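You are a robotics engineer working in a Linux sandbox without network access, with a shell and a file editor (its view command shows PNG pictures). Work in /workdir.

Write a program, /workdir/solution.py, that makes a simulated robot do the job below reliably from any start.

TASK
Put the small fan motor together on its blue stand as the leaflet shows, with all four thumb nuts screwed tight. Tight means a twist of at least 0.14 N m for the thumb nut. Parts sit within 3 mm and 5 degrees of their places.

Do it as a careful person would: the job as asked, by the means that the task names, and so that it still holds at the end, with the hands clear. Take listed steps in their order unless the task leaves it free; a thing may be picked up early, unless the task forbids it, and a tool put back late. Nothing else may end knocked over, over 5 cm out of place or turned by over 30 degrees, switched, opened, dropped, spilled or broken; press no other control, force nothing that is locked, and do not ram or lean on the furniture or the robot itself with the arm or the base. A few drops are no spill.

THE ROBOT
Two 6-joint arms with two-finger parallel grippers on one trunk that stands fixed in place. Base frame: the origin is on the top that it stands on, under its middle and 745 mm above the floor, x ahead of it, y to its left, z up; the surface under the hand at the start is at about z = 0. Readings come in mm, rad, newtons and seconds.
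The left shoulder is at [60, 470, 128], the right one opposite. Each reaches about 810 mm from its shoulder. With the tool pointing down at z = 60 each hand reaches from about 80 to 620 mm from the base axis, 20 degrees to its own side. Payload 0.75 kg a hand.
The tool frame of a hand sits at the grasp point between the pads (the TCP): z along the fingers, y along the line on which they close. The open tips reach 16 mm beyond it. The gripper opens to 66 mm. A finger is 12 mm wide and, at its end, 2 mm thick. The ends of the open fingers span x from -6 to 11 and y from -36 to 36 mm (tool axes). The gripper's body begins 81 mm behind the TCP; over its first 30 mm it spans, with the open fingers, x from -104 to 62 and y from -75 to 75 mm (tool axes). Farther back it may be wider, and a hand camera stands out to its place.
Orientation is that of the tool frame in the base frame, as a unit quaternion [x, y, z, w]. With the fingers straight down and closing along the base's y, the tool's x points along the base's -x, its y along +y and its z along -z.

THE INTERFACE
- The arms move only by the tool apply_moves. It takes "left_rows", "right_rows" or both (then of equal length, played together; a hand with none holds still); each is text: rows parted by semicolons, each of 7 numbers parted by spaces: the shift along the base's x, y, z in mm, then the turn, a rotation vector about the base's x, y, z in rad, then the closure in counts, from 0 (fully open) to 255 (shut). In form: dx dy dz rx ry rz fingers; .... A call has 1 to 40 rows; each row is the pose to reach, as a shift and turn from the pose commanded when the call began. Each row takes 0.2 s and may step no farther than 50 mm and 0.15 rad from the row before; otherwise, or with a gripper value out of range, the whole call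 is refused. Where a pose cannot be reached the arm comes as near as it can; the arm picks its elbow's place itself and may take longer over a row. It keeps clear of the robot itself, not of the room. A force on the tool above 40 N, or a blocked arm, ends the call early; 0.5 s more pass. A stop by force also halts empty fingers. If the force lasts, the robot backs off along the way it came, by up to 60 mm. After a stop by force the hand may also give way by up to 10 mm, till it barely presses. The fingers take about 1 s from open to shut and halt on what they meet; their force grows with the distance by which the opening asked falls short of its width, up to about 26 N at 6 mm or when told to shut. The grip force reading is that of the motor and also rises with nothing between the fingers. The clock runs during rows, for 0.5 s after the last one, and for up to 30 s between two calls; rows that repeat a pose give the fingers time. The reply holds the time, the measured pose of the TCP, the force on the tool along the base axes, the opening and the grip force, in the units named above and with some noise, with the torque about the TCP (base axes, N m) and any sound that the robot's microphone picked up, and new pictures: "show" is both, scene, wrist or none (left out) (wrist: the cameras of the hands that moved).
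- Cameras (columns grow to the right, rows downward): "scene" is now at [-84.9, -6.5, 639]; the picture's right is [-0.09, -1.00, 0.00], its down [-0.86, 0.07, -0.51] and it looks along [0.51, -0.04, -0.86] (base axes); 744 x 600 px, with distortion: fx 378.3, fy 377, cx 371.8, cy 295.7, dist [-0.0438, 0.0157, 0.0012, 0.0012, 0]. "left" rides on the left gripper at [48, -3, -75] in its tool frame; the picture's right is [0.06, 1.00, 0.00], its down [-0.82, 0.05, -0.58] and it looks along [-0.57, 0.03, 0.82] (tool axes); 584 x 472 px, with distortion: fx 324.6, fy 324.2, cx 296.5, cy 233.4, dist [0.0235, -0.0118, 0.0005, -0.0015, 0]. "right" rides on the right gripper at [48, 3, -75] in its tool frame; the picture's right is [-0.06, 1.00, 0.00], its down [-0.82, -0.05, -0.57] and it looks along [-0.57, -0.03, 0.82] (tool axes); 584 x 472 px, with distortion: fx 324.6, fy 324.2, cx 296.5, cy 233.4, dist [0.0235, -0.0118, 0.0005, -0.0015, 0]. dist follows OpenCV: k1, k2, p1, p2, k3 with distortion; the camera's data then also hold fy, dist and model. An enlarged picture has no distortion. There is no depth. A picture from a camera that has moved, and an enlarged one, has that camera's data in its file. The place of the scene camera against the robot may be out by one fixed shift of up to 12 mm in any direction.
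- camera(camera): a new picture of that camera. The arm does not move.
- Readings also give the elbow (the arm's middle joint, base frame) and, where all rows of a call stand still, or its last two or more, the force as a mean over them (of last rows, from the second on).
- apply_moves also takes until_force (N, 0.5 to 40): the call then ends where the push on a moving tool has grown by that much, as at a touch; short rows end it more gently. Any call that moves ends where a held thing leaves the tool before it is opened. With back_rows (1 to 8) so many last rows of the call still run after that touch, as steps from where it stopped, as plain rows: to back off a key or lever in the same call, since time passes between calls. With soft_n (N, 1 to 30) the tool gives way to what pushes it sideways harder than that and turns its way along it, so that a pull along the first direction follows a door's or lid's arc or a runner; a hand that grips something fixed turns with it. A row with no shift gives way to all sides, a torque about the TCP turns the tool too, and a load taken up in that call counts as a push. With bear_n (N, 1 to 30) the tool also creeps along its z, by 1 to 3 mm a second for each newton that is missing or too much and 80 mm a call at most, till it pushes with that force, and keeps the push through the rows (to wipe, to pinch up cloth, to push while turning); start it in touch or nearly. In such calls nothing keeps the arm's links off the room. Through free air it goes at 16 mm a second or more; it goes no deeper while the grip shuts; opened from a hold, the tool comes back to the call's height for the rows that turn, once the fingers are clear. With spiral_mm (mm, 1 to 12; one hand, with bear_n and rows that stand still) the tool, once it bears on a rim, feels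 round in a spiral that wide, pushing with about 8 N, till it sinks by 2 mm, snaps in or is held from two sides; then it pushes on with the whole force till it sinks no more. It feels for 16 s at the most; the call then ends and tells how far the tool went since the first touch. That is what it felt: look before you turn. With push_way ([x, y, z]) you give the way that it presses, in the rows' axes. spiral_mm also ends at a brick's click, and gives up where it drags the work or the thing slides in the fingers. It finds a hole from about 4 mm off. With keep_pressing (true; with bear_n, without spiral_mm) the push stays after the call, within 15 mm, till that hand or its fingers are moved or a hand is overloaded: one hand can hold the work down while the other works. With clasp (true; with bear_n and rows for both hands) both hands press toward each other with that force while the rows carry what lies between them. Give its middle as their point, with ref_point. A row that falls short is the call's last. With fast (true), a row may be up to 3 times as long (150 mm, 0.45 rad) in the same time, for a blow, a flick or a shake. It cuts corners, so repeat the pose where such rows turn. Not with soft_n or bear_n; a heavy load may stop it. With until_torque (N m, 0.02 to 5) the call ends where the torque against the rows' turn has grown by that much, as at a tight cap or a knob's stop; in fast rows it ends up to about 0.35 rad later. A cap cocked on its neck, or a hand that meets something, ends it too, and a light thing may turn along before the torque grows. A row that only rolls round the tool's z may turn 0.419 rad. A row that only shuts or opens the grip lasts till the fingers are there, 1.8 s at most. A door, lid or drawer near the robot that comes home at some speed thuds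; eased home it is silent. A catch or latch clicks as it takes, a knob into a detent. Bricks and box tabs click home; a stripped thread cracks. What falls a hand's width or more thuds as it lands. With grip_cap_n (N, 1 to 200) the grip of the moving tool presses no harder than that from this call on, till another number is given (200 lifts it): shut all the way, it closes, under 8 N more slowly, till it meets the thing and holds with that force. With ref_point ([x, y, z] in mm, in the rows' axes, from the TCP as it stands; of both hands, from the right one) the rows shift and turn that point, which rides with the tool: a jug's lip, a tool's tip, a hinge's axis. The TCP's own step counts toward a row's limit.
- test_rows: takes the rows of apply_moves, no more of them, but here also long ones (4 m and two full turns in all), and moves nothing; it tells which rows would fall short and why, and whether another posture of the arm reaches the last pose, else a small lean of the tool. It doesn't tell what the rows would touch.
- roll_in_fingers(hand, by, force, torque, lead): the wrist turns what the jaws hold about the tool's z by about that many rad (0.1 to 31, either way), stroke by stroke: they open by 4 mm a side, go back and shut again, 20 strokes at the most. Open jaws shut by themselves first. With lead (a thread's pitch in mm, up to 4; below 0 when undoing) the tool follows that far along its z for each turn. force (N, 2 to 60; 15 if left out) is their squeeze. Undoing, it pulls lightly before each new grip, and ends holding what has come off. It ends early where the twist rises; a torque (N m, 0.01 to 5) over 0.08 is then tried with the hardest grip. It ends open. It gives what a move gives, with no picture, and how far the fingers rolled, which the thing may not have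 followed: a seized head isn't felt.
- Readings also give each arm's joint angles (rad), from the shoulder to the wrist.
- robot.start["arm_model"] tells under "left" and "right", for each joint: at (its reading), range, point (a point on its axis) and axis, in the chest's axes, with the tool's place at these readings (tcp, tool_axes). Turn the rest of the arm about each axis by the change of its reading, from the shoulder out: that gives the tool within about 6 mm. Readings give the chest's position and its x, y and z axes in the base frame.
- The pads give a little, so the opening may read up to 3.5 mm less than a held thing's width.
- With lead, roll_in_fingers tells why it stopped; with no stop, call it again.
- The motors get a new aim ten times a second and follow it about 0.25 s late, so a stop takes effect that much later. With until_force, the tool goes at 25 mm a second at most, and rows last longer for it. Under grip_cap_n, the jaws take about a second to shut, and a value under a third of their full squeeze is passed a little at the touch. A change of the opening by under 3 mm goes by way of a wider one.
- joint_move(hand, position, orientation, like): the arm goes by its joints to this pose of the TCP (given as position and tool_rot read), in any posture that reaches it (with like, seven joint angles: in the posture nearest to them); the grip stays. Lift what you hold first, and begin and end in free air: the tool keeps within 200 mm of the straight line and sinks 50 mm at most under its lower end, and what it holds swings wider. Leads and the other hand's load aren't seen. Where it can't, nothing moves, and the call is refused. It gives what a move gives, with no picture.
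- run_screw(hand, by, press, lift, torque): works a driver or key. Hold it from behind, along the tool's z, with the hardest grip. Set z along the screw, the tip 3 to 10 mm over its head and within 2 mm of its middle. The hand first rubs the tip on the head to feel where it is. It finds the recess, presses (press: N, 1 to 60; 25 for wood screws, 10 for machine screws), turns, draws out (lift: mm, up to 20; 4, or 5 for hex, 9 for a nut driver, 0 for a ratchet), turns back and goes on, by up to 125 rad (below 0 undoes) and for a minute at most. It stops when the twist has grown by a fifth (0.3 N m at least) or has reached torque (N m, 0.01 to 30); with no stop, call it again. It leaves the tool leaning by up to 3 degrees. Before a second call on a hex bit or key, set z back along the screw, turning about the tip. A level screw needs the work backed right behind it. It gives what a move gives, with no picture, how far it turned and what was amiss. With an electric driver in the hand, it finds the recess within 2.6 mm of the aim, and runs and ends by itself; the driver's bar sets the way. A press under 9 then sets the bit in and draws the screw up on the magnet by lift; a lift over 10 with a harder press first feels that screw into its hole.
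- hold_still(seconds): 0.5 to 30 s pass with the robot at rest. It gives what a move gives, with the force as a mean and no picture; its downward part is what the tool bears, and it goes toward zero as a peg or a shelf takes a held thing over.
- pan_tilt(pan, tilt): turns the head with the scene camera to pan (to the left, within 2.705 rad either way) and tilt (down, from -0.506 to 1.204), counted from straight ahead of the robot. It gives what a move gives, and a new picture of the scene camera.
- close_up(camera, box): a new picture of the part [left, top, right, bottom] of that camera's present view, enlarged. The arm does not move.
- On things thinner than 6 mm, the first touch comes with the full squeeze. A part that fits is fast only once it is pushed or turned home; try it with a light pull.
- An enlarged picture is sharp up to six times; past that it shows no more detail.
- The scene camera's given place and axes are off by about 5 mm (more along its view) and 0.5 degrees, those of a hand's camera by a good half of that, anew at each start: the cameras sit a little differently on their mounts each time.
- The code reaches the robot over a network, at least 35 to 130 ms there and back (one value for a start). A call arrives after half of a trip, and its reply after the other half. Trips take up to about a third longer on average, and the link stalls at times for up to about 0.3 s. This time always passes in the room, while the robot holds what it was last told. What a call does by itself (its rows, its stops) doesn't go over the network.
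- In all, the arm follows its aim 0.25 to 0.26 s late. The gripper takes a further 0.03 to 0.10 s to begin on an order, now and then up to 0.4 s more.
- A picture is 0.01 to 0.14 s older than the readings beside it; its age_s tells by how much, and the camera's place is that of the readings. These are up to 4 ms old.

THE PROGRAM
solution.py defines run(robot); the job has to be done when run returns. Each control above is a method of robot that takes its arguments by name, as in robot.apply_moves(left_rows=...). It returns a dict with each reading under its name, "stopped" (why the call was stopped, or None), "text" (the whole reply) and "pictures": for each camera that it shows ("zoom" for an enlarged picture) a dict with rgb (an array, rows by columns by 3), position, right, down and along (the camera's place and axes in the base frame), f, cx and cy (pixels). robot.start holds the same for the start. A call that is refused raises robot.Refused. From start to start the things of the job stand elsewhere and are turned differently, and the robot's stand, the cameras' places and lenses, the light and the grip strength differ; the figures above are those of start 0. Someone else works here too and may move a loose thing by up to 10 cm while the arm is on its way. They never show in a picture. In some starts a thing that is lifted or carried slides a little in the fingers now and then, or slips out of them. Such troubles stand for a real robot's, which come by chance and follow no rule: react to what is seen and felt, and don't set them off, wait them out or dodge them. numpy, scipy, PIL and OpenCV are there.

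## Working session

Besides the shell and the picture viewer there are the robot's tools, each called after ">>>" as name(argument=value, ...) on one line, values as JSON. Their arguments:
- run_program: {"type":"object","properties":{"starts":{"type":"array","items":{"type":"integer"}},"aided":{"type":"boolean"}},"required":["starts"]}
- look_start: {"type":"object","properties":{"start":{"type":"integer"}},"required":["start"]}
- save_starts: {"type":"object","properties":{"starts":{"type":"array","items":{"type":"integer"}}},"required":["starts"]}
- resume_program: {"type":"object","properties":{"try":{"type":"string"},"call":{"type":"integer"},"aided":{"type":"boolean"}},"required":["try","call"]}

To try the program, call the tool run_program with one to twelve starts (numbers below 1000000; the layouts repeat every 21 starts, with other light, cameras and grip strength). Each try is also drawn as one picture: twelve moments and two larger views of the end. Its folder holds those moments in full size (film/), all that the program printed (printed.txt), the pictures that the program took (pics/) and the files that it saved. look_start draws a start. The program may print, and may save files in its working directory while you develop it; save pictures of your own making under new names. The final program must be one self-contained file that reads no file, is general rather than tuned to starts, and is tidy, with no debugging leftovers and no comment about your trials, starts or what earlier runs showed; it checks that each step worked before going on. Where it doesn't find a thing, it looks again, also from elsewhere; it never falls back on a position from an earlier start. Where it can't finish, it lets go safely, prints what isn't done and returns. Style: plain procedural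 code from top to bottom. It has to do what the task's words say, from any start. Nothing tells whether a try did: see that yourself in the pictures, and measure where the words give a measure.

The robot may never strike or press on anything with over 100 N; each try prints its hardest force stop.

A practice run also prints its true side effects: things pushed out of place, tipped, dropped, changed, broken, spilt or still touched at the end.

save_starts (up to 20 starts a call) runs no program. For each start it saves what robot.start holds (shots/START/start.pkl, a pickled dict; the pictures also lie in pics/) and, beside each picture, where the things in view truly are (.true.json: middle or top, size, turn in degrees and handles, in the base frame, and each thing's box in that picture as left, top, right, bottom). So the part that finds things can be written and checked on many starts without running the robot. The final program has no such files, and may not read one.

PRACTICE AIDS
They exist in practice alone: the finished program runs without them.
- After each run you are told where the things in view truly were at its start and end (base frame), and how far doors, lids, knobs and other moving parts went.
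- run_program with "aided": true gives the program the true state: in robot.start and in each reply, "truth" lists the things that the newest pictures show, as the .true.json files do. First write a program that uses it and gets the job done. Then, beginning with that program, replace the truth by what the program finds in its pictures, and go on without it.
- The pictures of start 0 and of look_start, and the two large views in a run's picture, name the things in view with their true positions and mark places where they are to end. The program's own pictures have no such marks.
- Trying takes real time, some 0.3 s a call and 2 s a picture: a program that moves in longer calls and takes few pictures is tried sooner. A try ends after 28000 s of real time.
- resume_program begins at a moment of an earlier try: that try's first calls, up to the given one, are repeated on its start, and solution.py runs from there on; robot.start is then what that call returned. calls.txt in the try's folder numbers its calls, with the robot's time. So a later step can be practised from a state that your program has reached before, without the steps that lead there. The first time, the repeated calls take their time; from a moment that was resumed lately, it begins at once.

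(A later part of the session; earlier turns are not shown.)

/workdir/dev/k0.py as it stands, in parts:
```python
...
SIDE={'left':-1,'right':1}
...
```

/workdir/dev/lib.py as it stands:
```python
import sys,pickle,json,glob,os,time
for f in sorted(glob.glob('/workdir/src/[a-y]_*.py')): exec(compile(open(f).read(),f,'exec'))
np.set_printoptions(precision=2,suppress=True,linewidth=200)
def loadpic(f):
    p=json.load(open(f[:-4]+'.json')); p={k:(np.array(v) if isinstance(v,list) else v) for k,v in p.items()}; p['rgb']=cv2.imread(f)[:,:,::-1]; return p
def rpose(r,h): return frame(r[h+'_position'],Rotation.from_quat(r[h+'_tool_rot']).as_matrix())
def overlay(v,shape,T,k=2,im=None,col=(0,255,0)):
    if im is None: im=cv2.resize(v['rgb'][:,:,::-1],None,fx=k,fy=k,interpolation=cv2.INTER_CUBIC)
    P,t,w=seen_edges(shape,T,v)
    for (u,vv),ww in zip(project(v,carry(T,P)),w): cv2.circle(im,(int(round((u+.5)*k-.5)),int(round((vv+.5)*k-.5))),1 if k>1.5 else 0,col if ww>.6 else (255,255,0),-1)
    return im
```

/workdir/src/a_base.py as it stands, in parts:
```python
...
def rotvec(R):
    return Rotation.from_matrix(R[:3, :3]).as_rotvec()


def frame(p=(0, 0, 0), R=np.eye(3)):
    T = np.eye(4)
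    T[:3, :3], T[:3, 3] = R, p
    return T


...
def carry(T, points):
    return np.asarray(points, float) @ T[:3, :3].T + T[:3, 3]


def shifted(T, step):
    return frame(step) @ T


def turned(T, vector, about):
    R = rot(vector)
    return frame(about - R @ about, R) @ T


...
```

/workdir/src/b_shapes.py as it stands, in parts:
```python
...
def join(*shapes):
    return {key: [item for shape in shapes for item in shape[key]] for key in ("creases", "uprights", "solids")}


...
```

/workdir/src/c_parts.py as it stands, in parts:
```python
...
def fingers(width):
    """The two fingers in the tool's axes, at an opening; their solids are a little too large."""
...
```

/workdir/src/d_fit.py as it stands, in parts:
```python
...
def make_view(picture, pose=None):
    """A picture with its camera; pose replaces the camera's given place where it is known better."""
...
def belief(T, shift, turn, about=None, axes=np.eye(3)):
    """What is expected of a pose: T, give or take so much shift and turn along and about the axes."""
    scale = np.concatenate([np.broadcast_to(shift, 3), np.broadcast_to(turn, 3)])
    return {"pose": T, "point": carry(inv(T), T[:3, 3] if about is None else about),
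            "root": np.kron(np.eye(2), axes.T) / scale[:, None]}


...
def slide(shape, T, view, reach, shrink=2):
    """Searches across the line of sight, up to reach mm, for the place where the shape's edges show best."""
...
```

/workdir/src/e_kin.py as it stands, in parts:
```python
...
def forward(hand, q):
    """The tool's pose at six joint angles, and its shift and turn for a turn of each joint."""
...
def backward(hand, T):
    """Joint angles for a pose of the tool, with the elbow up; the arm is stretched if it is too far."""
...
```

```bash
cd /workdir && cat > dev/t4.py <<'E'
exec(open('/workdir/dev/lib.py').read())
from scipy.optimize import least_squares
def grav(h,q):
    T,J=forward(h,q); w=T[:3,3]-90*T[:3,2]
    Jw=J[:3]+np.cross(J[3:].T,w-T[:3,3]).T
    g=-Jw[2]*1.0
    g[1]+=0.7*(305.85*np.sin(q[1]+CROOK)+180*np.sin(q[1]+q[2]))+0.8*210*np.sin(q[1]+CROOK); g[2]+=0.7*180*np.sin(q[1]+q[2])
    return g*9.81e-3
for run,h,rows in pickle.load(open('/workdir/dev/cal.pkl','rb')):
    st,S,D=pickle.load(open(f'/workdir/runs/{run}/d.pkl','rb'))
    v=make_view(st['pictures'][h]);M=inv(rpose(st,h))@v['given'];v['pose']=M;sh=fingers(st[h+'_gripper_width'])
    T,sc=max((fit(sh,slide(sh,frame(M[:3,2]*d),v,8)[0],[v],belief(frame(),4,.006),(14,10,8,5,3,2,1.5)) for d in (-5,0,5)),key=lambda x:x[1])
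    Mt=inv(T)@M
    print(run,h,'mount corr',Mt[:3,3]-M[:3,3],sc,st[h+'_gripper_width'])
    Q=np.array([backward(h,rpose(r[3],h)) for r in rows]);G=np.array([grav(h,q) for q in Q])
    ok=[i for i,r in enumerate(rows) if r[5]>.6]
    z=1e-7
    P=dict(offs=(0,6,.05),flex=(6,12,.02),base=(12,15,5),tilt=(15,18,.02),tool=(18,21,5),trot=(21,24,.02),gain=(24,30,.03),scale=(30,31,.03),length=(31,33,3))
    for name in ('offs trot scale','offs trot tool','offs trot tool scale','offs trot tool scale base','offs trot tool scale base flex','offs trot tool scale flex length','offs trot tool scale gain','offs trot scale base flex','offs trot tool scale base flex tilt gain length'):
        sig=np.full(33,z)
        for k in name.split(): sig[P[k][0]:P[k][1]]=P[k][2]
        def res(x):
            o=[]
            for i in ok:
                Tt=rows[i][4];T=turned(forward(h,Q[i]+x[:6]+x[6:12]*G[i]+x[24:30]*(Q[i]-Q.mean(0)))[0],x[15:18],SHOULDER[h]);T=shifted(T,x[12:15])@frame(x[18:21],rot(x[21:24]))
                B=rot(SIDE[h]*Q[i][0]*EZ);T=shifted(T,B@(x[31]*rot((Q[i][1]+CROOK)*EY)@EZ+x[32]*rot((Q[i][1]+Q[i][2])*EY)@EZ))
                E=Tt@inv(T)
                o.append(np.r_[carry(E,S)-S+x[30]*(S-(T@Mt)[:3,3]),rotvec(E)*100])
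            return np.array(o)
        x=least_squares(lambda y:np.r_[res(y*sig).ravel()/.3,y],np.zeros(33)).x*sig
        print('  ',res(x).std(0),*['%s %s'%(k,np.round(x[P[k][0]:P[k][1]]*(1 if P[k][2]>1 else 1000),1)) for k in name.split()])
E
python3 dev/t4.py
```

```text
009_start9 left mount corr [-2.87  0.18  4.09] 0.0 65.9
   [1.61 1.12 1.11 0.82 1.35 0.26] offs [-25.8 -13.1   5.7  17.4  36.9  -8.8] trot [ 9.4 17.8  1.4] scale [13.3]
   [0.97 0.7  1.11 0.43 0.74 0.16] offs [-22.9  -4.7  -3.9  16.1  44.5  -7.7] trot [10.2  6.2  1.2] tool [ 5.3  1.4 -3.6]
   [0.89 0.83 0.89 0.35 0.58 0.21] offs [-22.7  -1.1  -6.9  15.2  47.9  -7.5] trot [9.3 4.1 1.2] tool [ 7.4  1.3 -8.3] scale [-14.6]
   [0.23 0.28 0.33 0.2  0.16 0.08] offs [-7.  -5.6  3.5 16.3 46.8  0.5] trot [ 3.1 -0.9 -0.1] tool [ 7.1 -1.1 -7.1] scale [-1.1] base [ 9.5  0.8 -0.1]
   [0.22 0.26 0.33 0.18 0.15 0.09] offs [-7.2 -3.9  8.4 16.5 47.4  0.2] trot [ 2.8 -1.3 -0. ] tool [ 7.1 -1.1 -7. ] scale [-1.1] base [ 9.4  0.8 -0.1] flex [ 0.  -0.1 -1.4  0.6  1.2 -0. ]
   [0.39 0.51 0.35 0.36 0.32 0.13] offs [-23.5   5.3   3.6  14.9  48.8  -9.3] trot [ 7.2 -1.8  1.5] tool [ 7.6  0.6 -6.6] scale [-10.7] flex [-0.  -0.8 -1.8  0.4 -1.4 -0. ] length [2.8 1.9]
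   [0.43 0.44 0.35 0.38 0.31 0.26] offs [-22.2   9.2 -13.7  15.2  48.9  -8.3] trot [ 7.3 -1.2  1.3] tool [ 7.7  0.6 -8.5] scale [-9.9] gain [-5.7 -4.7  4.3  1.   2.6 -1.3]
   [1.47 1.15 0.67 0.6  0.93 0.3 ] offs [-12.8 -15.3  14.7  17.3  36.9  -4.1] trot [ 9.7 11.4  0.7] scale [25.3] base [ 7.8 -0.  -1. ] flex [-0.  -0.2 -0.1 -0.8  0.4 -0. ]
   [0.19 0.27 0.25 0.16 0.14 0.08] offs [-6.4 -7.3  9.5 17.2 46.3 -0.8] trot [ 1.7 -0.7  0.1] tool [ 7.2 -1.2 -7.7] scale [-2.7] base [ 8.3  1.9 -0.7] flex [ 0.   0.3 -2.1  2.3 -1.7 -0. ] tilt [1.6 4.7 1. ] gain [-3.4 -6.6 -1.8  4.7 -2.2 -0.8] length [0.7 0.4]
009_start9 right mount corr [-2.86 -0.17  4.1 ] 0.0 66.2
   [1.6  1.3  0.8  0.22 0.53 0.23] offs [  2.2  -6.9   8.9 -18.3   1.5  29. ] trot [-2.7 13.4  4.6] scale [21.2]
   [0.34 0.19 0.31 0.15 0.15 0.08] offs [  6.3   0.8  -1.3 -22.4   6.   31.2] trot [-0.4  2.9  5. ] tool [ 7.   0.  -7.2]
   [0.33 0.2  0.29 0.15 0.14 0.08] offs [  6.3   1.2  -1.6 -22.5   6.2  31.2] trot [-0.3  2.8  5. ] tool [ 7.2  0.1 -7.8] scale [-1.4]
   [0.23 0.2  0.27 0.16 0.13 0.08] offs [  6.2  -0.2  -1.  -22.4   7.6  31.5] trot [0.5 2.2 5. ] tool [ 7.3  0.4 -8. ] scale [0.4] base [ 0.6  1.  -1. ]
   [0.22 0.2  0.27 0.16 0.12 0.08] offs [  6.3   0.9  -3.5 -23.    7.   31.7] trot [0.  2.  5.1] tool [ 7.4  0.3 -7.9] scale [0.1] base [ 0.4  0.8 -0.7] flex [-0.  -0.1  0.4 -0.6  0.3 -0. ]
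   [0.22 0.19 0.27 0.14 0.11 0.08] offs [  6.4   3.6  -3.2 -22.9   6.2  31.5] trot [0.1 1.4 5. ] tool [ 7.6  0.3 -7.5] scale [-1.7] flex [-0.  -0.2  0.2  0.2  0.7 -0. ] length [ 0.7 -0.1]
   [0.24 0.19 0.29 0.14 0.11 0.08] offs [  6.6   3.2  -3.7 -22.2   6.6  31.5] trot [0.5 2.4 5. ] tool [ 7.4  0.4 -7.7] scale [-0.4] gain [-1.7 -1.7  0.   0.  -0.8 -1. ]
   [1.21 1.07 0.83 0.29 0.67 0.11] offs [  4.2  -2.1   1.8 -16.1   6.4  31.2] trot [-1.4  3.7  5. ] scale [13.5] base [ 0.1 -3.   0.2] flex [ 0.  -0.2 -0.5 19.4 15.4  0. ]
   [0.19 0.19 0.19 0.11 0.13 0.1 ] offs [  6.2   0.5 -14.  -25.9   8.4  32.4] trot [ 1.6 -0.1  5.2] tool [ 8.   0.6 -7.7] scale [0.2] base [ 0.4  0.4 -0.3] flex [-0.  -0.5  2.2 -7.6 -2.7 -0. ] tilt [-5.1  5.1  1. ] gain [-2.  -1.  -2.5 -6.  -1.4 -1.7] length [ 0.8 -0.3]
009_start18 left mount corr [-2.87  0.17  4.09] 0.0 66.0
   [1.01 1.04 0.72 0.43 0.79 0.21] offs [ -2.3  -3.5   7.1 -13.7   4.2 -34.8] trot [-4.8  8.2  5.6] scale [9.]
   [0.44 0.32 0.5  0.15 0.41 0.09] offs [  0.8   1.3   1.6 -14.9   8.4 -34.1] trot [-3.2  0.2  5.5] tool [ 4.   1.8 -2.6]
   [0.4  0.34 0.43 0.15 0.34 0.1 ] offs [  1.    3.1   0.3 -15.5   9.4 -33.9] trot [-3.6 -0.7  5.4] tool [ 4.8  1.7 -4.6] scale [-5.5]
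   [0.19 0.21 0.27 0.18 0.21 0.11] offs [  3.9   2.2   4.5 -15.7   9.  -32.6] trot [-5.7 -2.8  5.2] tool [ 4.7  0.9 -4.5] scale [-0.7] base [ 2.6 -0.9  0.2]
   [0.19 0.19 0.25 0.2  0.22 0.11] offs [  4.   -0.2   6.4 -15.6   9.5 -32.4] trot [-5.7 -1.3  5.2] tool [ 4.6  0.8 -5.4] scale [-1.1] base [ 3.  -1.2 -1. ] flex [ 0.   0.1 -0.3 -2.1 -1.7  0. ]
   [0.21 0.22 0.26 0.19 0.23 0.11] offs [  0.6   3.3   5.7 -15.8   8.9 -34.4] trot [-4.8 -2.1  5.5] tool [ 5.   1.2 -4.5] scale [-5.8] flex [-0.  -0.1 -0.5 -1.1 -1.2 -0. ] length [1.4 0.9]
   [0.2  0.19 0.28 0.24 0.2  0.13] offs [  0.2   5.2  -1.8 -15.5  11.3 -34.4] trot [-4.9 -1.5  5.5] tool [ 5.   1.2 -5.4] scale [-7.9] gain [ 0.7  4.1  6.1  1.3  3.3 -1. ]
   [0.88 1.   0.61 0.32 0.61 0.22] offs [  5.3 -10.8  14.8 -13.9   3.3 -32.1] trot [-4.6  4.8  5.1] scale [15.5] base [ 5.3 -0.7 -0.6] flex [ 0.   0.3  0.1  0.3  1.5 -0. ]
   [0.14 0.15 0.21 0.13 0.12 0.08] offs [  5.   -0.6   9.9 -15.3   9.6 -29.4] trot [-3.1 -4.7  4.7] tool [ 5.2  1.1 -3.9] scale [-4.6] base [2.7 0.7 0.7] flex [-0.   1.1 -1.9 -1.1  1.7  0. ] tilt [ 3.7 -5.7 -0.8] gain [ 1.5 -6.9  2.4 -1.1  0.8 -0.1] length [ 0.6 -0.3]
009_start18 right mount corr [-2.87 -0.18  4.09] 0.0 65.9
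   [1.14 0.89 0.58 0.17 0.31 0.18] offs [  0.6  -7.6   1.7 -16.    6.7  40.6] trot [2.7 4.3 6.5] scale [10.7]
   [0.37 0.28 0.34 0.22 0.1  0.14] offs [  4.3  -2.6  -0.5 -18.1   8.   40.1] trot [-0.2  0.7  6.4] tool [ 1.9 -2.7 -5.1]
   [0.28 0.31 0.3  0.22 0.1  0.13] offs [  4.3  -1.7  -1.1 -18.3   8.4  40.1] trot [0.1 0.4 6.4] tool [ 2.4 -2.6 -6.5] scale [-3.6]
   [0.23 0.26 0.27 0.22 0.12 0.11] offs [  6.2  -3.1   0.1 -18.3   9.2  41.4] trot [ 1.2 -0.4  6.6] tool [ 2.3 -2.1 -6.5] scale [-1.2] base [ 1.6  0.3 -0.8]
   [0.22 0.27 0.27 0.19 0.1  0.11] offs [  5.7  -2.4   1.5 -17.8   8.5  40.6] trot [ 1.3 -1.8  6.5] tool [ 2.4 -2.1 -5.8] scale [-1.] base [1.4 0.4 0.5] flex [ 0.   0.  -0.2  3.3  2.1  0. ]
   [0.23 0.28 0.27 0.19 0.1  0.1 ] offs [  4.1  -1.    1.3 -17.9   9.2  39.9] trot [ 0.9 -1.3  6.4] tool [ 2.4 -2.3 -6.1] scale [-3.] flex [ 0.  -0.1 -0.5  2.4  1.3 -0. ] length [0.4 0.4]
   [0.24 0.28 0.26 0.17 0.13 0.12] offs [  5.    1.   -3.3 -18.5   8.5  40.4] trot [ 0.8 -0.9  6.5] tool [ 2.5 -2.4 -6.3] scale [-1.5] gain [-2.5 -3.7 -1.7 -1.7 -1.4 -0.5]
   [0.7  0.53 0.44 0.29 0.22 0.22] offs [ 11.9 -16.3   2.8 -16.1   2.1  44.6] trot [ 3.1 -3.1  7.1] scale [11.1] base [ 6.9 -0.7  3.6] flex [-0.   0.9  2.6 12.6 11.2 -0. ]
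   [0.19 0.24 0.21 0.14 0.08 0.1 ] offs [  6.3   5.3  -0.1 -16.9   6.5  39.7] trot [ 4.4 -3.   6.4] tool [ 2.9 -1.4 -6.4] scale [2.5] base [1.8 0.7 0.2] flex [ 0.  -2.2  0.6  2.1 -3.2  0. ] tilt [-4.6  7.6  1. ] gain [-5.3  5.2 -7.5  2.5 -4.1  0.3] length [1.1 0.4]
```

```bash
cd /workdir && cat > dev/t5.py <<'E'
exec(open('/workdir/dev/lib.py').read())
from scipy.optimize import least_squares
np.set_printoptions(precision=5)
st,S,D=pickle.load(open(f'/workdir/runs/009_start9/d.pkl','rb'))
print({k:v for k,v in D[0][5].items() if k!='rgb'});print({k:v for k,v in D[0][4].items() if k!='text'})
np.set_printoptions(precision=2)
for run,h,rows in pickle.load(open('/workdir/dev/cal.pkl','rb')):
    st,S,D=pickle.load(open(f'/workdir/runs/{run}/d.pkl','rb'));D=[d for d in D if d[0]==h]
    v=make_view(st['pictures'][h]);M=inv(rpose(st,h))@v['given'];v['pose']=M;sh={**fingers(st[h+'_gripper_width']),'solids':[]}
    T,sc=max((fit(sh,slide(sh,frame(M[:3,2]*d),v,8)[0],[v],belief(frame(),4,.006),(14,10,8,5,3,2,1.5)) for d in (-5,0,5)),key=lambda x:x[1])
    Mt=inv(T)@M;Mb=frame(M[:3,2]*5)@M
    print(run,h,'mount corr',Mt[:3,3]-M[:3,3],rotvec(Mt@inv(M))*1000,sc,st[h+'_gripper_width'])
    ok=[i for i,r in enumerate(rows) if r[5]>.6]
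    Ms=[inv(rpose(r[3],h))@make_view(d[5])['given'] for r,d in zip(rows,D)]
    print(' given mount',np.mean([m[:3,3] for m in Ms],0),np.std([m[:3,3] for m in Ms],0),M[:3,3],np.mean([rotvec(m) for m in Ms],0)*1000,np.std([rotvec(m) for m in Ms],0)*1000)
    z=1e-7
    P=dict(offs=(0,6,.05),base=(12,15,5),tilt=(15,18,.02),tool=(18,21,5),trot=(21,24,.005))
    for src in ('tool','joints','cam'):
      Q=np.array([backward(h,rpose(r[3],h)) if src=='tool' else np.delete(r[3][h+'_joint angles'],2) if src=='joints' else backward(h,make_view(d[5])['given']@inv(M)) for r,d in zip(rows,D)])
      for name in ('offs trot tool base',):
        sig=np.full(33,z)
        for k in name.split(): sig[P[k][0]:P[k][1]]=P[k][2]
        def res(x):
            o=[]
            for i in ok:
                Tt=rows[i][4]@Mb@inv(M);T=turned(forward(h,Q[i]+x[:6])[0],x[15:18],SHOULDER[h]);T=shifted(T,x[12:15])@frame(x[18:21],rot(x[21:24]))
                E=Tt@inv(T)
                o.append(np.r_[carry(E,S)-S,rotvec(E)*100])
            return np.array(o)
        x=least_squares(lambda y:np.r_[res(y*sig).ravel()/.3,y],np.zeros(33)).x*sig
        print('  %-7s'%src,res(x).std(0),*['%s %s'%(k,np.round(x[P[k][0]:P[k][1]]*(1 if P[k][2]>1 else 1000),1)) for k in name.split()])
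E
python3 dev/t5.py
```

```text
{'position': array([315. , 278.1, 224.7]), 'right': array([0.8916, 0.4279, 0.148 ]), 'down': array([ 0.1205, -0.5394,  0.8334]), 'along': array([ 0.4364, -0.7252, -0.5325]), 'f': 725.2, 'cx': 516.3, 'cy': 307.4, 'age_s': 0.025}
{'stopped': None, 'time': 12.4, 'left_position': [352.7, 215.4, 174.3], 'left_tool_rot': [0.558, 0.804, -0.035, 0.204], 'left_wrist_force': [-1.6, 1.7, -1.1], 'left_torque': [-0.01, -0.01, 0.02], 'left_gripper_width': 65.9, 'left_finger_force': 0.1, 'left_joint angles': [0.702, -0.14, 0.0, 1.967, 0.038, 0.899, -0.531], 'left_elbow': [70.7, 460.0, 431.0], 'right_position': [251.2, -429.5, 296.9], 'right_tool_rot': [-0.001, 1.0, -0.001, -0.005], 'right_wrist_force': [1.8, 0.7, 1.6], 'right_torque': [-0.05, -0.09, 0.0], 'right_gripper_width': 66.2, 'right_finger_force': 0.1, 'right_joint angles': [0.208, -0.501, 0.0, 1.813, 0.0, 1.843, 0.204], 'right_elbow': [-30.1, -488.7, 419.9], "left joints allow a turn about the tool's z of": [2.443, -3.491], 'chest position': [0.1, 0.1, 127.9], 'chest axes': [[1.0, 0.0, 0.0], [0.0, 1.0, 0.0], [0.0, 0.0, 1.0]], 'head pan, tilt': [0.173, 0.953], 'truth': [{'name': 'bronze bush', 'centre': [189.0, -109.0, 7.0], 'size': [14.0, 14.0, 14.0], 'yaw': 70.0, 'tilt': 0, 'foot_top_z': [0.0, 14.0]}, {'name': 'felt oil ring', 'centre': [183.0, 217.0, 5.0], 'size': [26.0, 26.0, 9.0], 'yaw': 48.0, 'tilt': 0, 'foot_top_z': [0.0, 9.0]}, {'name': 'bronze bush', 'centre': [352.0, -87.0, 16.0], 'size': [14.0, 14.0, 14.0], 'yaw': -126.0, 'tilt': 0, 'foot_top_z': [9.0, 23.0]}, {'name': 'felt oil ring', 'centre': [224.0, 104.0, 11.0], 'size': [26.0, 26.0, 9.0], 'yaw': -77.0, 'tilt': 41, 'foot_top_z': [-3.0, 25.0]}, {'name': 'copper wound stator', 'centre': [464.0, 144.0, 26.0], 'size': [58.0, 58.0, 34.0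], 'yaw': 107.0, 'tilt': 0, 'foot_top_z': [9.0, 43.0]}, {'name': 'rotor', 'centre': [471.0, -254.0, 59.0], 'size': [30.0, 30.0, 118.0], 'yaw': -94.0, 'tilt': 0, 'foot_top_z': [0.0, 118.0]}, {'name': 'shaft spacer', 'centre': [454.0, 303.0, 14.0], 'size': [14.0, 14.0, 9.0], 'yaw': 78.0, 'tilt': 0, 'foot_top_z': [9.0, 18.0]}, {'name': 'end bell', 'centre': [254.0, 345.0, 18.0], 'size': [58.0, 58.0, 18.0], 'yaw': -50.0, 'tilt': 0, 'foot_top_z': [9.0, 27.0]}, {'name': 'round vented cover', 'centre': [440.0, -137.0, 22.0], 'size': [88.0, 88.0, 26.0], 'yaw': 96.0, 'tilt': 0, 'foot_top_z': [9.0, 35.0]}, {'name': 'thumb nut', 'centre': [484.0, -63.0, 20.0], 'size': [20.0, 20.0, 22.0], 'yaw': -4.0, 'tilt': 0, 'foot_top_z': [9.0, 31.0]}, {'name': 'thumb nut', 'centre': [235.0, -9.0, 20.0], 'size': [20.0, 20.0, 22.0], 'yaw': 167.0, 'tilt': 0, 'foot_top_z': [9.0, 31.0]}, {'name': 'thumb nut', 'centre': [127.0, -25.0, 11.0], 'size': [20.0, 20.0, 22.0], 'yaw': -71.0, 'tilt': 0, 'foot_top_z': [0.0, 22.0]}, {'name': 'thumb nut', 'centre': [335.0, -261.0, 11.0], 'size': [20.0, 20.0, 22.0], 'yaw': -70.0, 'tilt': 0, 'foot_top_z': [0.0, 22.0]}, {'name': 'motor stand', 'centre': [353.0, 70.0, 68.0], 'size': [140.0, 110.0, 118.0], 'yaw': -90.0, 'tilt': 0, 'foot_top_z': [9.0, 127.0]}, {'name': 'motor parts board', 'centre': [363.0, 70.0, 13.0], 'size': [620.0, 270.0, 25.0], 'yaw': -90.0, 'tilt': 0, 'foot_top_z': [0.0, 25.0]}, {'name': 'motor leaflet', 'centre': [622.0, 44.0, 133.0], 'size': [420.0, 193.0, 265.0], 'yaw': -90.0, 'tilt': 0, 'foot_top_z': [0.0, 265.0]}], 'pictures': {}}
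009_start9 left mount corr [ 3.6  -1.73 -2.59] [-2.    2.04 -6.67] 0.9313149847631527 65.9
 given mount [ 48.25  -2.3  -74.99] [0.32 0.48 0.32] [ 47.24  -1.99 -74.56] [-489.22 -461.61 1458.79] [1.16 0.77 0.74]
  tool    [0.23 0.29 0.33 0.19 0.16 0.08] offs [-6.9 -5.8  3.9 16.3 46.6  0.6] trot [ 3.  -0.9 -0. ] tool [ 4.1 -0.9 -2.7] base [ 9.6  0.7 -0.1]
  joints  [0.49 0.39 0.47 0.2  0.16 0.13] offs [-5.5 -4.4  3.8 15.5 46.3  2.8] trot [ 2.3 -3.3 -0. ] tool [ 4.2 -0.8 -2.3] base [9.8 1.1 0.8]
  cam     [0.28 0.24 0.27 0.16 0.12 0.08] offs [-6.3 -5.3  3.9 15.7 46.   0.3] trot [ 1.3 -1.  -0. ] tool [ 3.9 -0.1 -1.9] base [9.3 0.1 0.8]
009_start9 right mount corr [ 4.65  0.54 -4.16] [ 2.78  2.41 -0.68] 0.9464087227831064 66.2
 given mount [ 46.96   2.6  -75.32] [0.17 0.2  0.21] [ 47.24   3.07 -75.57] [-470.03 -497.3  1575.38] [0.95 1.23 0.93]
  tool    [0.23 0.2  0.27 0.16 0.13 0.08] offs [  6.2  -0.   -1.1 -22.5   7.6  36.2] trot [0.5 2.2 0.4] tool [ 4.5  0.2 -4.1] base [ 0.6  1.  -1. ]
  joints  [0.34 0.27 0.42 0.12 0.1  0.12] offs [  8.6  -0.3  -1.2 -22.1   6.9  39.4] trot [0.7 1.7 0.4] tool [ 3.8  0.3 -3.7] base [ 1.3 -0.5 -1.1]
  cam     [0.14 0.16 0.23 0.12 0.06 0.04] offs [  7.8  -1.   -0.7 -23.2   7.2  38.2] trot [1.6 3.7 0.4] tool [ 4.6  0.5 -4.2] base [ 1.   0.3 -1.3]
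009_start18 left mount corr [2.02 0.64 0.49] [-4.56 -0.44 -5.  ] 0.9184424368481421 66.0
 given mount [ 47.44  -2.31 -74.66] [0.29 0.32 0.25] [ 46.83  -2.93 -74.68] [-489.6  -462.51 1459.58] [1.77 1.01 1.3 ]
  tool    [0.19 0.22 0.26 0.17 0.21 0.11] offs [  3.9   1.9   4.8 -15.6   8.8 -37.5] trot [-5.6 -2.7  0.4] tool [ 1.8  1.1 -0.2] base [ 2.7 -1.   0.3]
  joints  [0.39 0.35 0.34 0.16 0.18 0.13] offs [  2.8   2.8   4.9 -16.4   8.  -37.7] trot [-4.8 -4.8  0.4] tool [1.9 1.3 0.3] base [ 1.9 -1.3  1.1]
  cam     [0.42 0.19 0.32 0.19 0.22 0.2 ] offs [  2.4   2.1   5.5 -15.    7.4 -39.3] trot [-4.8 -0.9  0.4] tool [1.1 1.1 0.9] base [ 1.5 -0.8  1.4]
009_start18 right mount corr [-0.55 -1.59 -2.02] [4.68 0.54 1.03] 0.9149017898435148 65.9
 given mount [ 47.47   2.53 -75.7 ] [0.22 0.16 0.21] [ 47.34   2.88 -75.47] [-468.07 -498.08 1575.99] [1.19 0.87 0.68]
  tool    [0.25 0.25 0.28 0.22 0.12 0.11] offs [  6.4  -3.5   0.5 -18.3   9.2  47.7] trot [ 1.3 -0.5  0.5] tool [-0.6 -2.2 -2.1] base [ 1.8  0.4 -0.9]
  joints  [0.31 0.37 0.43 0.21 0.12 0.11] offs [  5.4  -3.1   0.5 -18.8   9.6  47.2] trot [ 1.2 -1.4  0.5] tool [-0.  -2.4 -1.8] base [1.5 1.3 0. ]
  cam     [0.17 0.27 0.23 0.22 0.1  0.08] offs [  6.3  -3.4  -1.3 -18.8  10.6  47.6] trot [1.  0.  0.5] tool [-0.8 -2.1 -2.7] base [ 1.4  0.9 -2. ]
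```

```bash
cd /workdir
python3 dev/t3.py | grep -E " j |start"; python3 - <<'E'
import json,glob
for s in range(21):
    t=json.load(open(glob.glob(f'/workdir/shots/{s}/pics/*scene.true.json')[0]))
    if s==0: print(str(t)[:600])
    t=t if isinstance(t,list) else t.get('things')
    print(s,' '.join('%s(%d,%d)'%(x['name'].split()[-1][:4],*x['centre'][:2]) for x in t if 'board' not in x['name']))
E
```

```text
009_start9 left score 0.6468699764780221
  j 0 sag [-0.48  0.  ] res 2.0 Gmean 0.00 k 33 tau 0.09 fric 1.2 +- 4.8
  j 1 sag [-2.22 -1.76] res 2.6 Gmean 4.54 k 5 tau 0.12 fric 11.1 +- 5.3
  j 2 sag [ 3.13 -2.76] res 3.5 Gmean 4.25 k 54 tau 0.20 fric 8.6 +- 8.0
  j 3 sag [ 0.89 -8.37] res 1.5 Gmean -0.17 k -12 tau -0.03 fric 3.4 +- 2.5
  j 4 sag [-0.17 -3.51] res 3.8 Gmean 0.11 k -24 tau 0.07 fric 2.9 +- 6.5
  j 5 sag [-0.79 -0.  ] res 2.9 Gmean 0.00 k 1 tau -0.00 fric 3.3 +- 6.7
009_start9 right score 0.7147247588627449
  j 0 sag [-1.  0.] res 2.0 Gmean 0.00 k 0 tau -0.02 fric 4.2 +- 4.3
  j 1 sag [-3.91 -1.39] res 2.4 Gmean 6.17 k 7 tau 0.03 fric 11.3 +- 6.0
  j 2 sag [ 8.27 -3.47] res 4.3 Gmean 4.27 k 52 tau 0.04 fric 9.7 +- 10.7
  j 3 sag [-0.36 -9.79] res 1.9 Gmean -0.41 k 2 tau -0.04 fric 3.8 +- 3.1
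  j 4 sag [-0.57 -7.51] res 3.1 Gmean 0.12 k -35 tau -0.02 fric 1.8 +- 6.8
  j 5 sag [-0.83  0.  ] res 3.6 Gmean -0.00 k 0 tau -0.00 fric 3.9 +- 5.2
009_start18 left score 0.6741446735439027
  j 0 sag [-1.46  0.  ] res 2.4 Gmean 0.00 k 1 tau 0.05 fric 2.6 +- 3.8
  j 1 sag [-4.53 -1.29] res 2.8 Gmean 4.67 k 31 tau 0.19 fric 9.6 +- 4.2
  j 2 sag [-9.23  0.19] res 2.5 Gmean 4.29 k 104 tau 0.31 fric 5.9 +- 5.7
  j 3 sag [-0.21 -8.47] res 3.1 Gmean -0.20 k -7 tau -0.04 fric 1.8 +- 4.2
  j 4 sag [-0.16 -6.76] res 2.5 Gmean 0.15 k -25 tau 0.06 fric 1.7 +- 4.8
  j 5 sag [-0.06  0.  ] res 4.2 Gmean -0.00 k -0 tau 0.01 fric 1.0 +- 6.4
009_start18 right score 0.7313599922761017
  j 0 sag [0.4 0. ] res 1.7 Gmean 0.00 k -7 tau -0.06 fric 1.8 +- 2.9
  j 1 sag [-0.49 -1.98] res 3.1 Gmean 5.65 k 20 tau 0.14 fric 10.7 +- 4.1
  j 2 sag [ 3.14 -2.64] res 4.4 Gmean 4.29 k 87 tau 0.28 fric 6.8 +- 7.2
  j 3 sag [ -0.75 -10.27] res 1.9 Gmean -0.34 k 1 tau -0.08 fric 3.2 +- 2.9
  j 4 sag [-1.25 -3.79] res 2.2 Gmean 0.14 k -58 tau 0.10 fric 2.7 +- 5.5
  j 5 sag [1.21 0.  ] res 2.9 Gmean 0.00 k 2 tau 0.00 fric 3.3 +- 4.9
{'time_s': 0.0, 'things': [{'name': 'bronze bush', 'centre': [421.0, 113.0, 16.0], 'size': [14.0, 14.0, 14.0], 'yaw': 125.0, 'tilt': 0, 'foot_top_z': [9.0, 23.0], 'box': [289, 240, 296, 249]}, {'name': 'felt oil ring', 'centre': [482.0, 20.0, 14.0], 'size': [26.0, 26.0, 9.0], 'yaw': -1.0, 'tilt': 0, 'foot_top_z': [9.0, 18.0], 'box': [331, 214, 343, 226]}, {'name': 'bronze bush', 'centre': [459.0, 61.0, 16.0], 'size': [14.0, 14.0, 14.0], 'yaw': 116.0, 'tilt': 0, 'foot_top_z': [9.0, 23.0], 'box': [314, 224, 321, 233]}, {'name': 'felt oil ring', 'centre': [261.0, 268.0, 14.0], 'size': [26.0, 26.0
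0 bush(421,113) ring(482,20) bush(459,61) ring(261,268) stat(278,175) roto(178,-207) spac(452,359) bell(101,72) cove(479,-285) nut(275,90) nut(489,-110) nut(292,-235) nut(446,-29) stan(353,20) leaf(621,17)
1 bush(514,309) ring(349,176) bush(261,-80) ring(245,-16) stat(393,401) roto(193,93) spac(257,369) bell(482,401) cove(243,-218) nut(321,-200) nut(423,-210) nut(179,164) nut(379,-153) stan(353,70) leaf(630,193)
2 bush(471,-70) ring(401,188) bush(442,-150) ring(333,-84) stat(154,331) roto(188,-15) spac(481,29) bell(209,203) cove(433,-287) nut(446,24) nut(269,-17) nut(410,-120) nut(139,37) stan(353,20) leaf(627,38)
3 bush(169,96) ring(169,155) bush(141,18) ring(441,-84) stat(421,250) roto(268,102) spac(287,355) bell(509,282) cove(403,-210) nut(261,-267) nut(383,-130) nut(483,92) nut(360,-81) stan(353,20) leaf(616,3)
4 bush(229,35) ring(479,254) bush(321,285) ring(458,37) stat(350,-67) roto(475,150) spac(181,209) bell(320,406) cove(510,-215) nut(334,-220) nut(195,-124) nut(264,148) nut(282,-99) stan(353,70) leaf(615,91)
5 bush(169,144) ring(245,-4) bush(281,307) ring(364,195) stat(371,435) roto(462,26) spac(208,365) bell(249,194) cove(330,-249) nut(164,-133) nut(418,-279) nut(485,118) nut(160,-56) stan(353,70) leaf(622,29)
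6 bush(460,91) ring(171,-59) bush(178,361) ring(413,406) stat(374,166) roto(403,-157) spac(242,11) bell(218,217) cove(335,-287) nut(444,-66) nut(476,-237) nut(182,29) nut(486,42) stan(353,20) leaf(619,-30)
7 bush(177,214) ring(248,140) bush(386,411) ring(180,170) stat(549,288) roto(181,-83) spac(264,39) bell(396,318) cove(406,-243) nut(216,-115) nut(170,-231) nut(246,-221) nut(321,-265) stan(353,20) leaf(616,0)
8 bush(176,260) ring(432,281) bush(178,153) ring(242,-21) stat(216,89) roto(469,20) spac(550,336) bell(409,416) cove(259,-180) nut(466,128) nut(316,129) nut(347,-94) nut(149,1) stan(353,20) t-sh(311,558)
9 bush(189,-109) ring(183,217) bush(352,-87) ring(224,104) stat(464,144) roto(471,-254) spac(454,303) bell(254,345) cove(440,-137) nut(484,-63) nut(235,-9) nut(127,-25) nut(335,-261) stan(353,70) leaf(622,44)
10 bush(186,121) ring(433,278) bush(433,65) ring(330,174) stat(403,197) roto(277,-120) spac(230,80) bell(384,350) cove(452,-282) nut(284,-248) nut(252,159) nut(322,-184) nut(165,-199) stan(353,20) leaf(623,10)
11 bush(179,163) ring(255,190) bush(233,238) ring(246,-58) stat(419,307) roto(231,49) spac(399,199) bell(242,389) cove(424,-308) nut(310,-272) nut(459,91) nut(285,-229) nut(176,-33) stan(353,20) leaf(631,-15)
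12 bush(249,205) ring(181,-105) bush(434,88) ring(314,237) stat(216,142) roto(239,50) spac(472,136) bell(436,354) cove(430,-280) nut(419,152) nut(139,-28) nut(114,-90) nut(471,-22) stan(353,20) leaf(631,-26)
13 bush(276,-30) ring(452,-20) bush(259,160) ring(469,106) stat(408,203) roto(448,-178) spac(385,316) bell(143,87) cove(470,-274) nut(312,-97) nut(445,-65) nut(235,-256) nut(153,-46) stan(353,20) leaf(627,31)
14 bush(345,243) ring(266,307) bush(456,188) ring(357,-33) stat(149,28) roto(343,-140) spac(199,160) bell(473,371) cove(475,-252) nut(260,4) nut(234,-38) nut(246,196) nut(105,-55) stan(353,70) leaf(617,78)
15 bush(144,236) ring(312,169) bush(193,107) ring(413,278) stat(225,200) roto(141,-150) spac(203,427) bell(381,371) cove(303,-153) nut(266,-237) nut(212,42) nut(95,-30) nut(280,-57) stan(303,70) leaf(572,151)
16 bush(263,396) ring(329,186) bush(145,111) ring(305,351) stat(536,352) roto(403,60) spac(326,302) bell(195,303) cove(319,-266) nut(122,147) nut(425,-57) nut(214,74) nut(224,-151) stan(303,70) t-sh(261,608)
17 bush(310,210) ring(357,339) bush(106,52) ring(360,187) stat(242,183) roto(450,-140) spac(253,409) bell(360,443) cove(337,-242) nut(378,-65) nut(428,-217) nut(263,51) nut(267,3) t-sh(311,608) shor(601,564) stan(353,70)
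18 bush(188,-233) ring(422,337) bush(389,287) ring(591,251) stat(201,33) roto(506,-271) spac(238,292) bell(267,227) cove(332,-162) nut(400,-328) nut(426,-76) nut(394,154) nut(437,-148) stan(353,20) leaf(622,3)
19 bush(434,236) ring(356,245) bush(368,-28) ring(237,386) stat(546,346) roto(431,-129) spac(220,189) bell(260,286) cove(396,-257) nut(544,-232) nut(195,30) nut(269,-218) nut(244,96) stan(353,70) leaf(611,76)
20 bush(457,348) ring(313,-38) bush(327,264) ring(478,107) stat(258,448) roto(443,-201) spac(188,107) bell(443,207) cove(156,-109) nut(278,-208) nut(367,-204) nut(259,114) nut(235,23) stan(353,70) shor(600,565)
```

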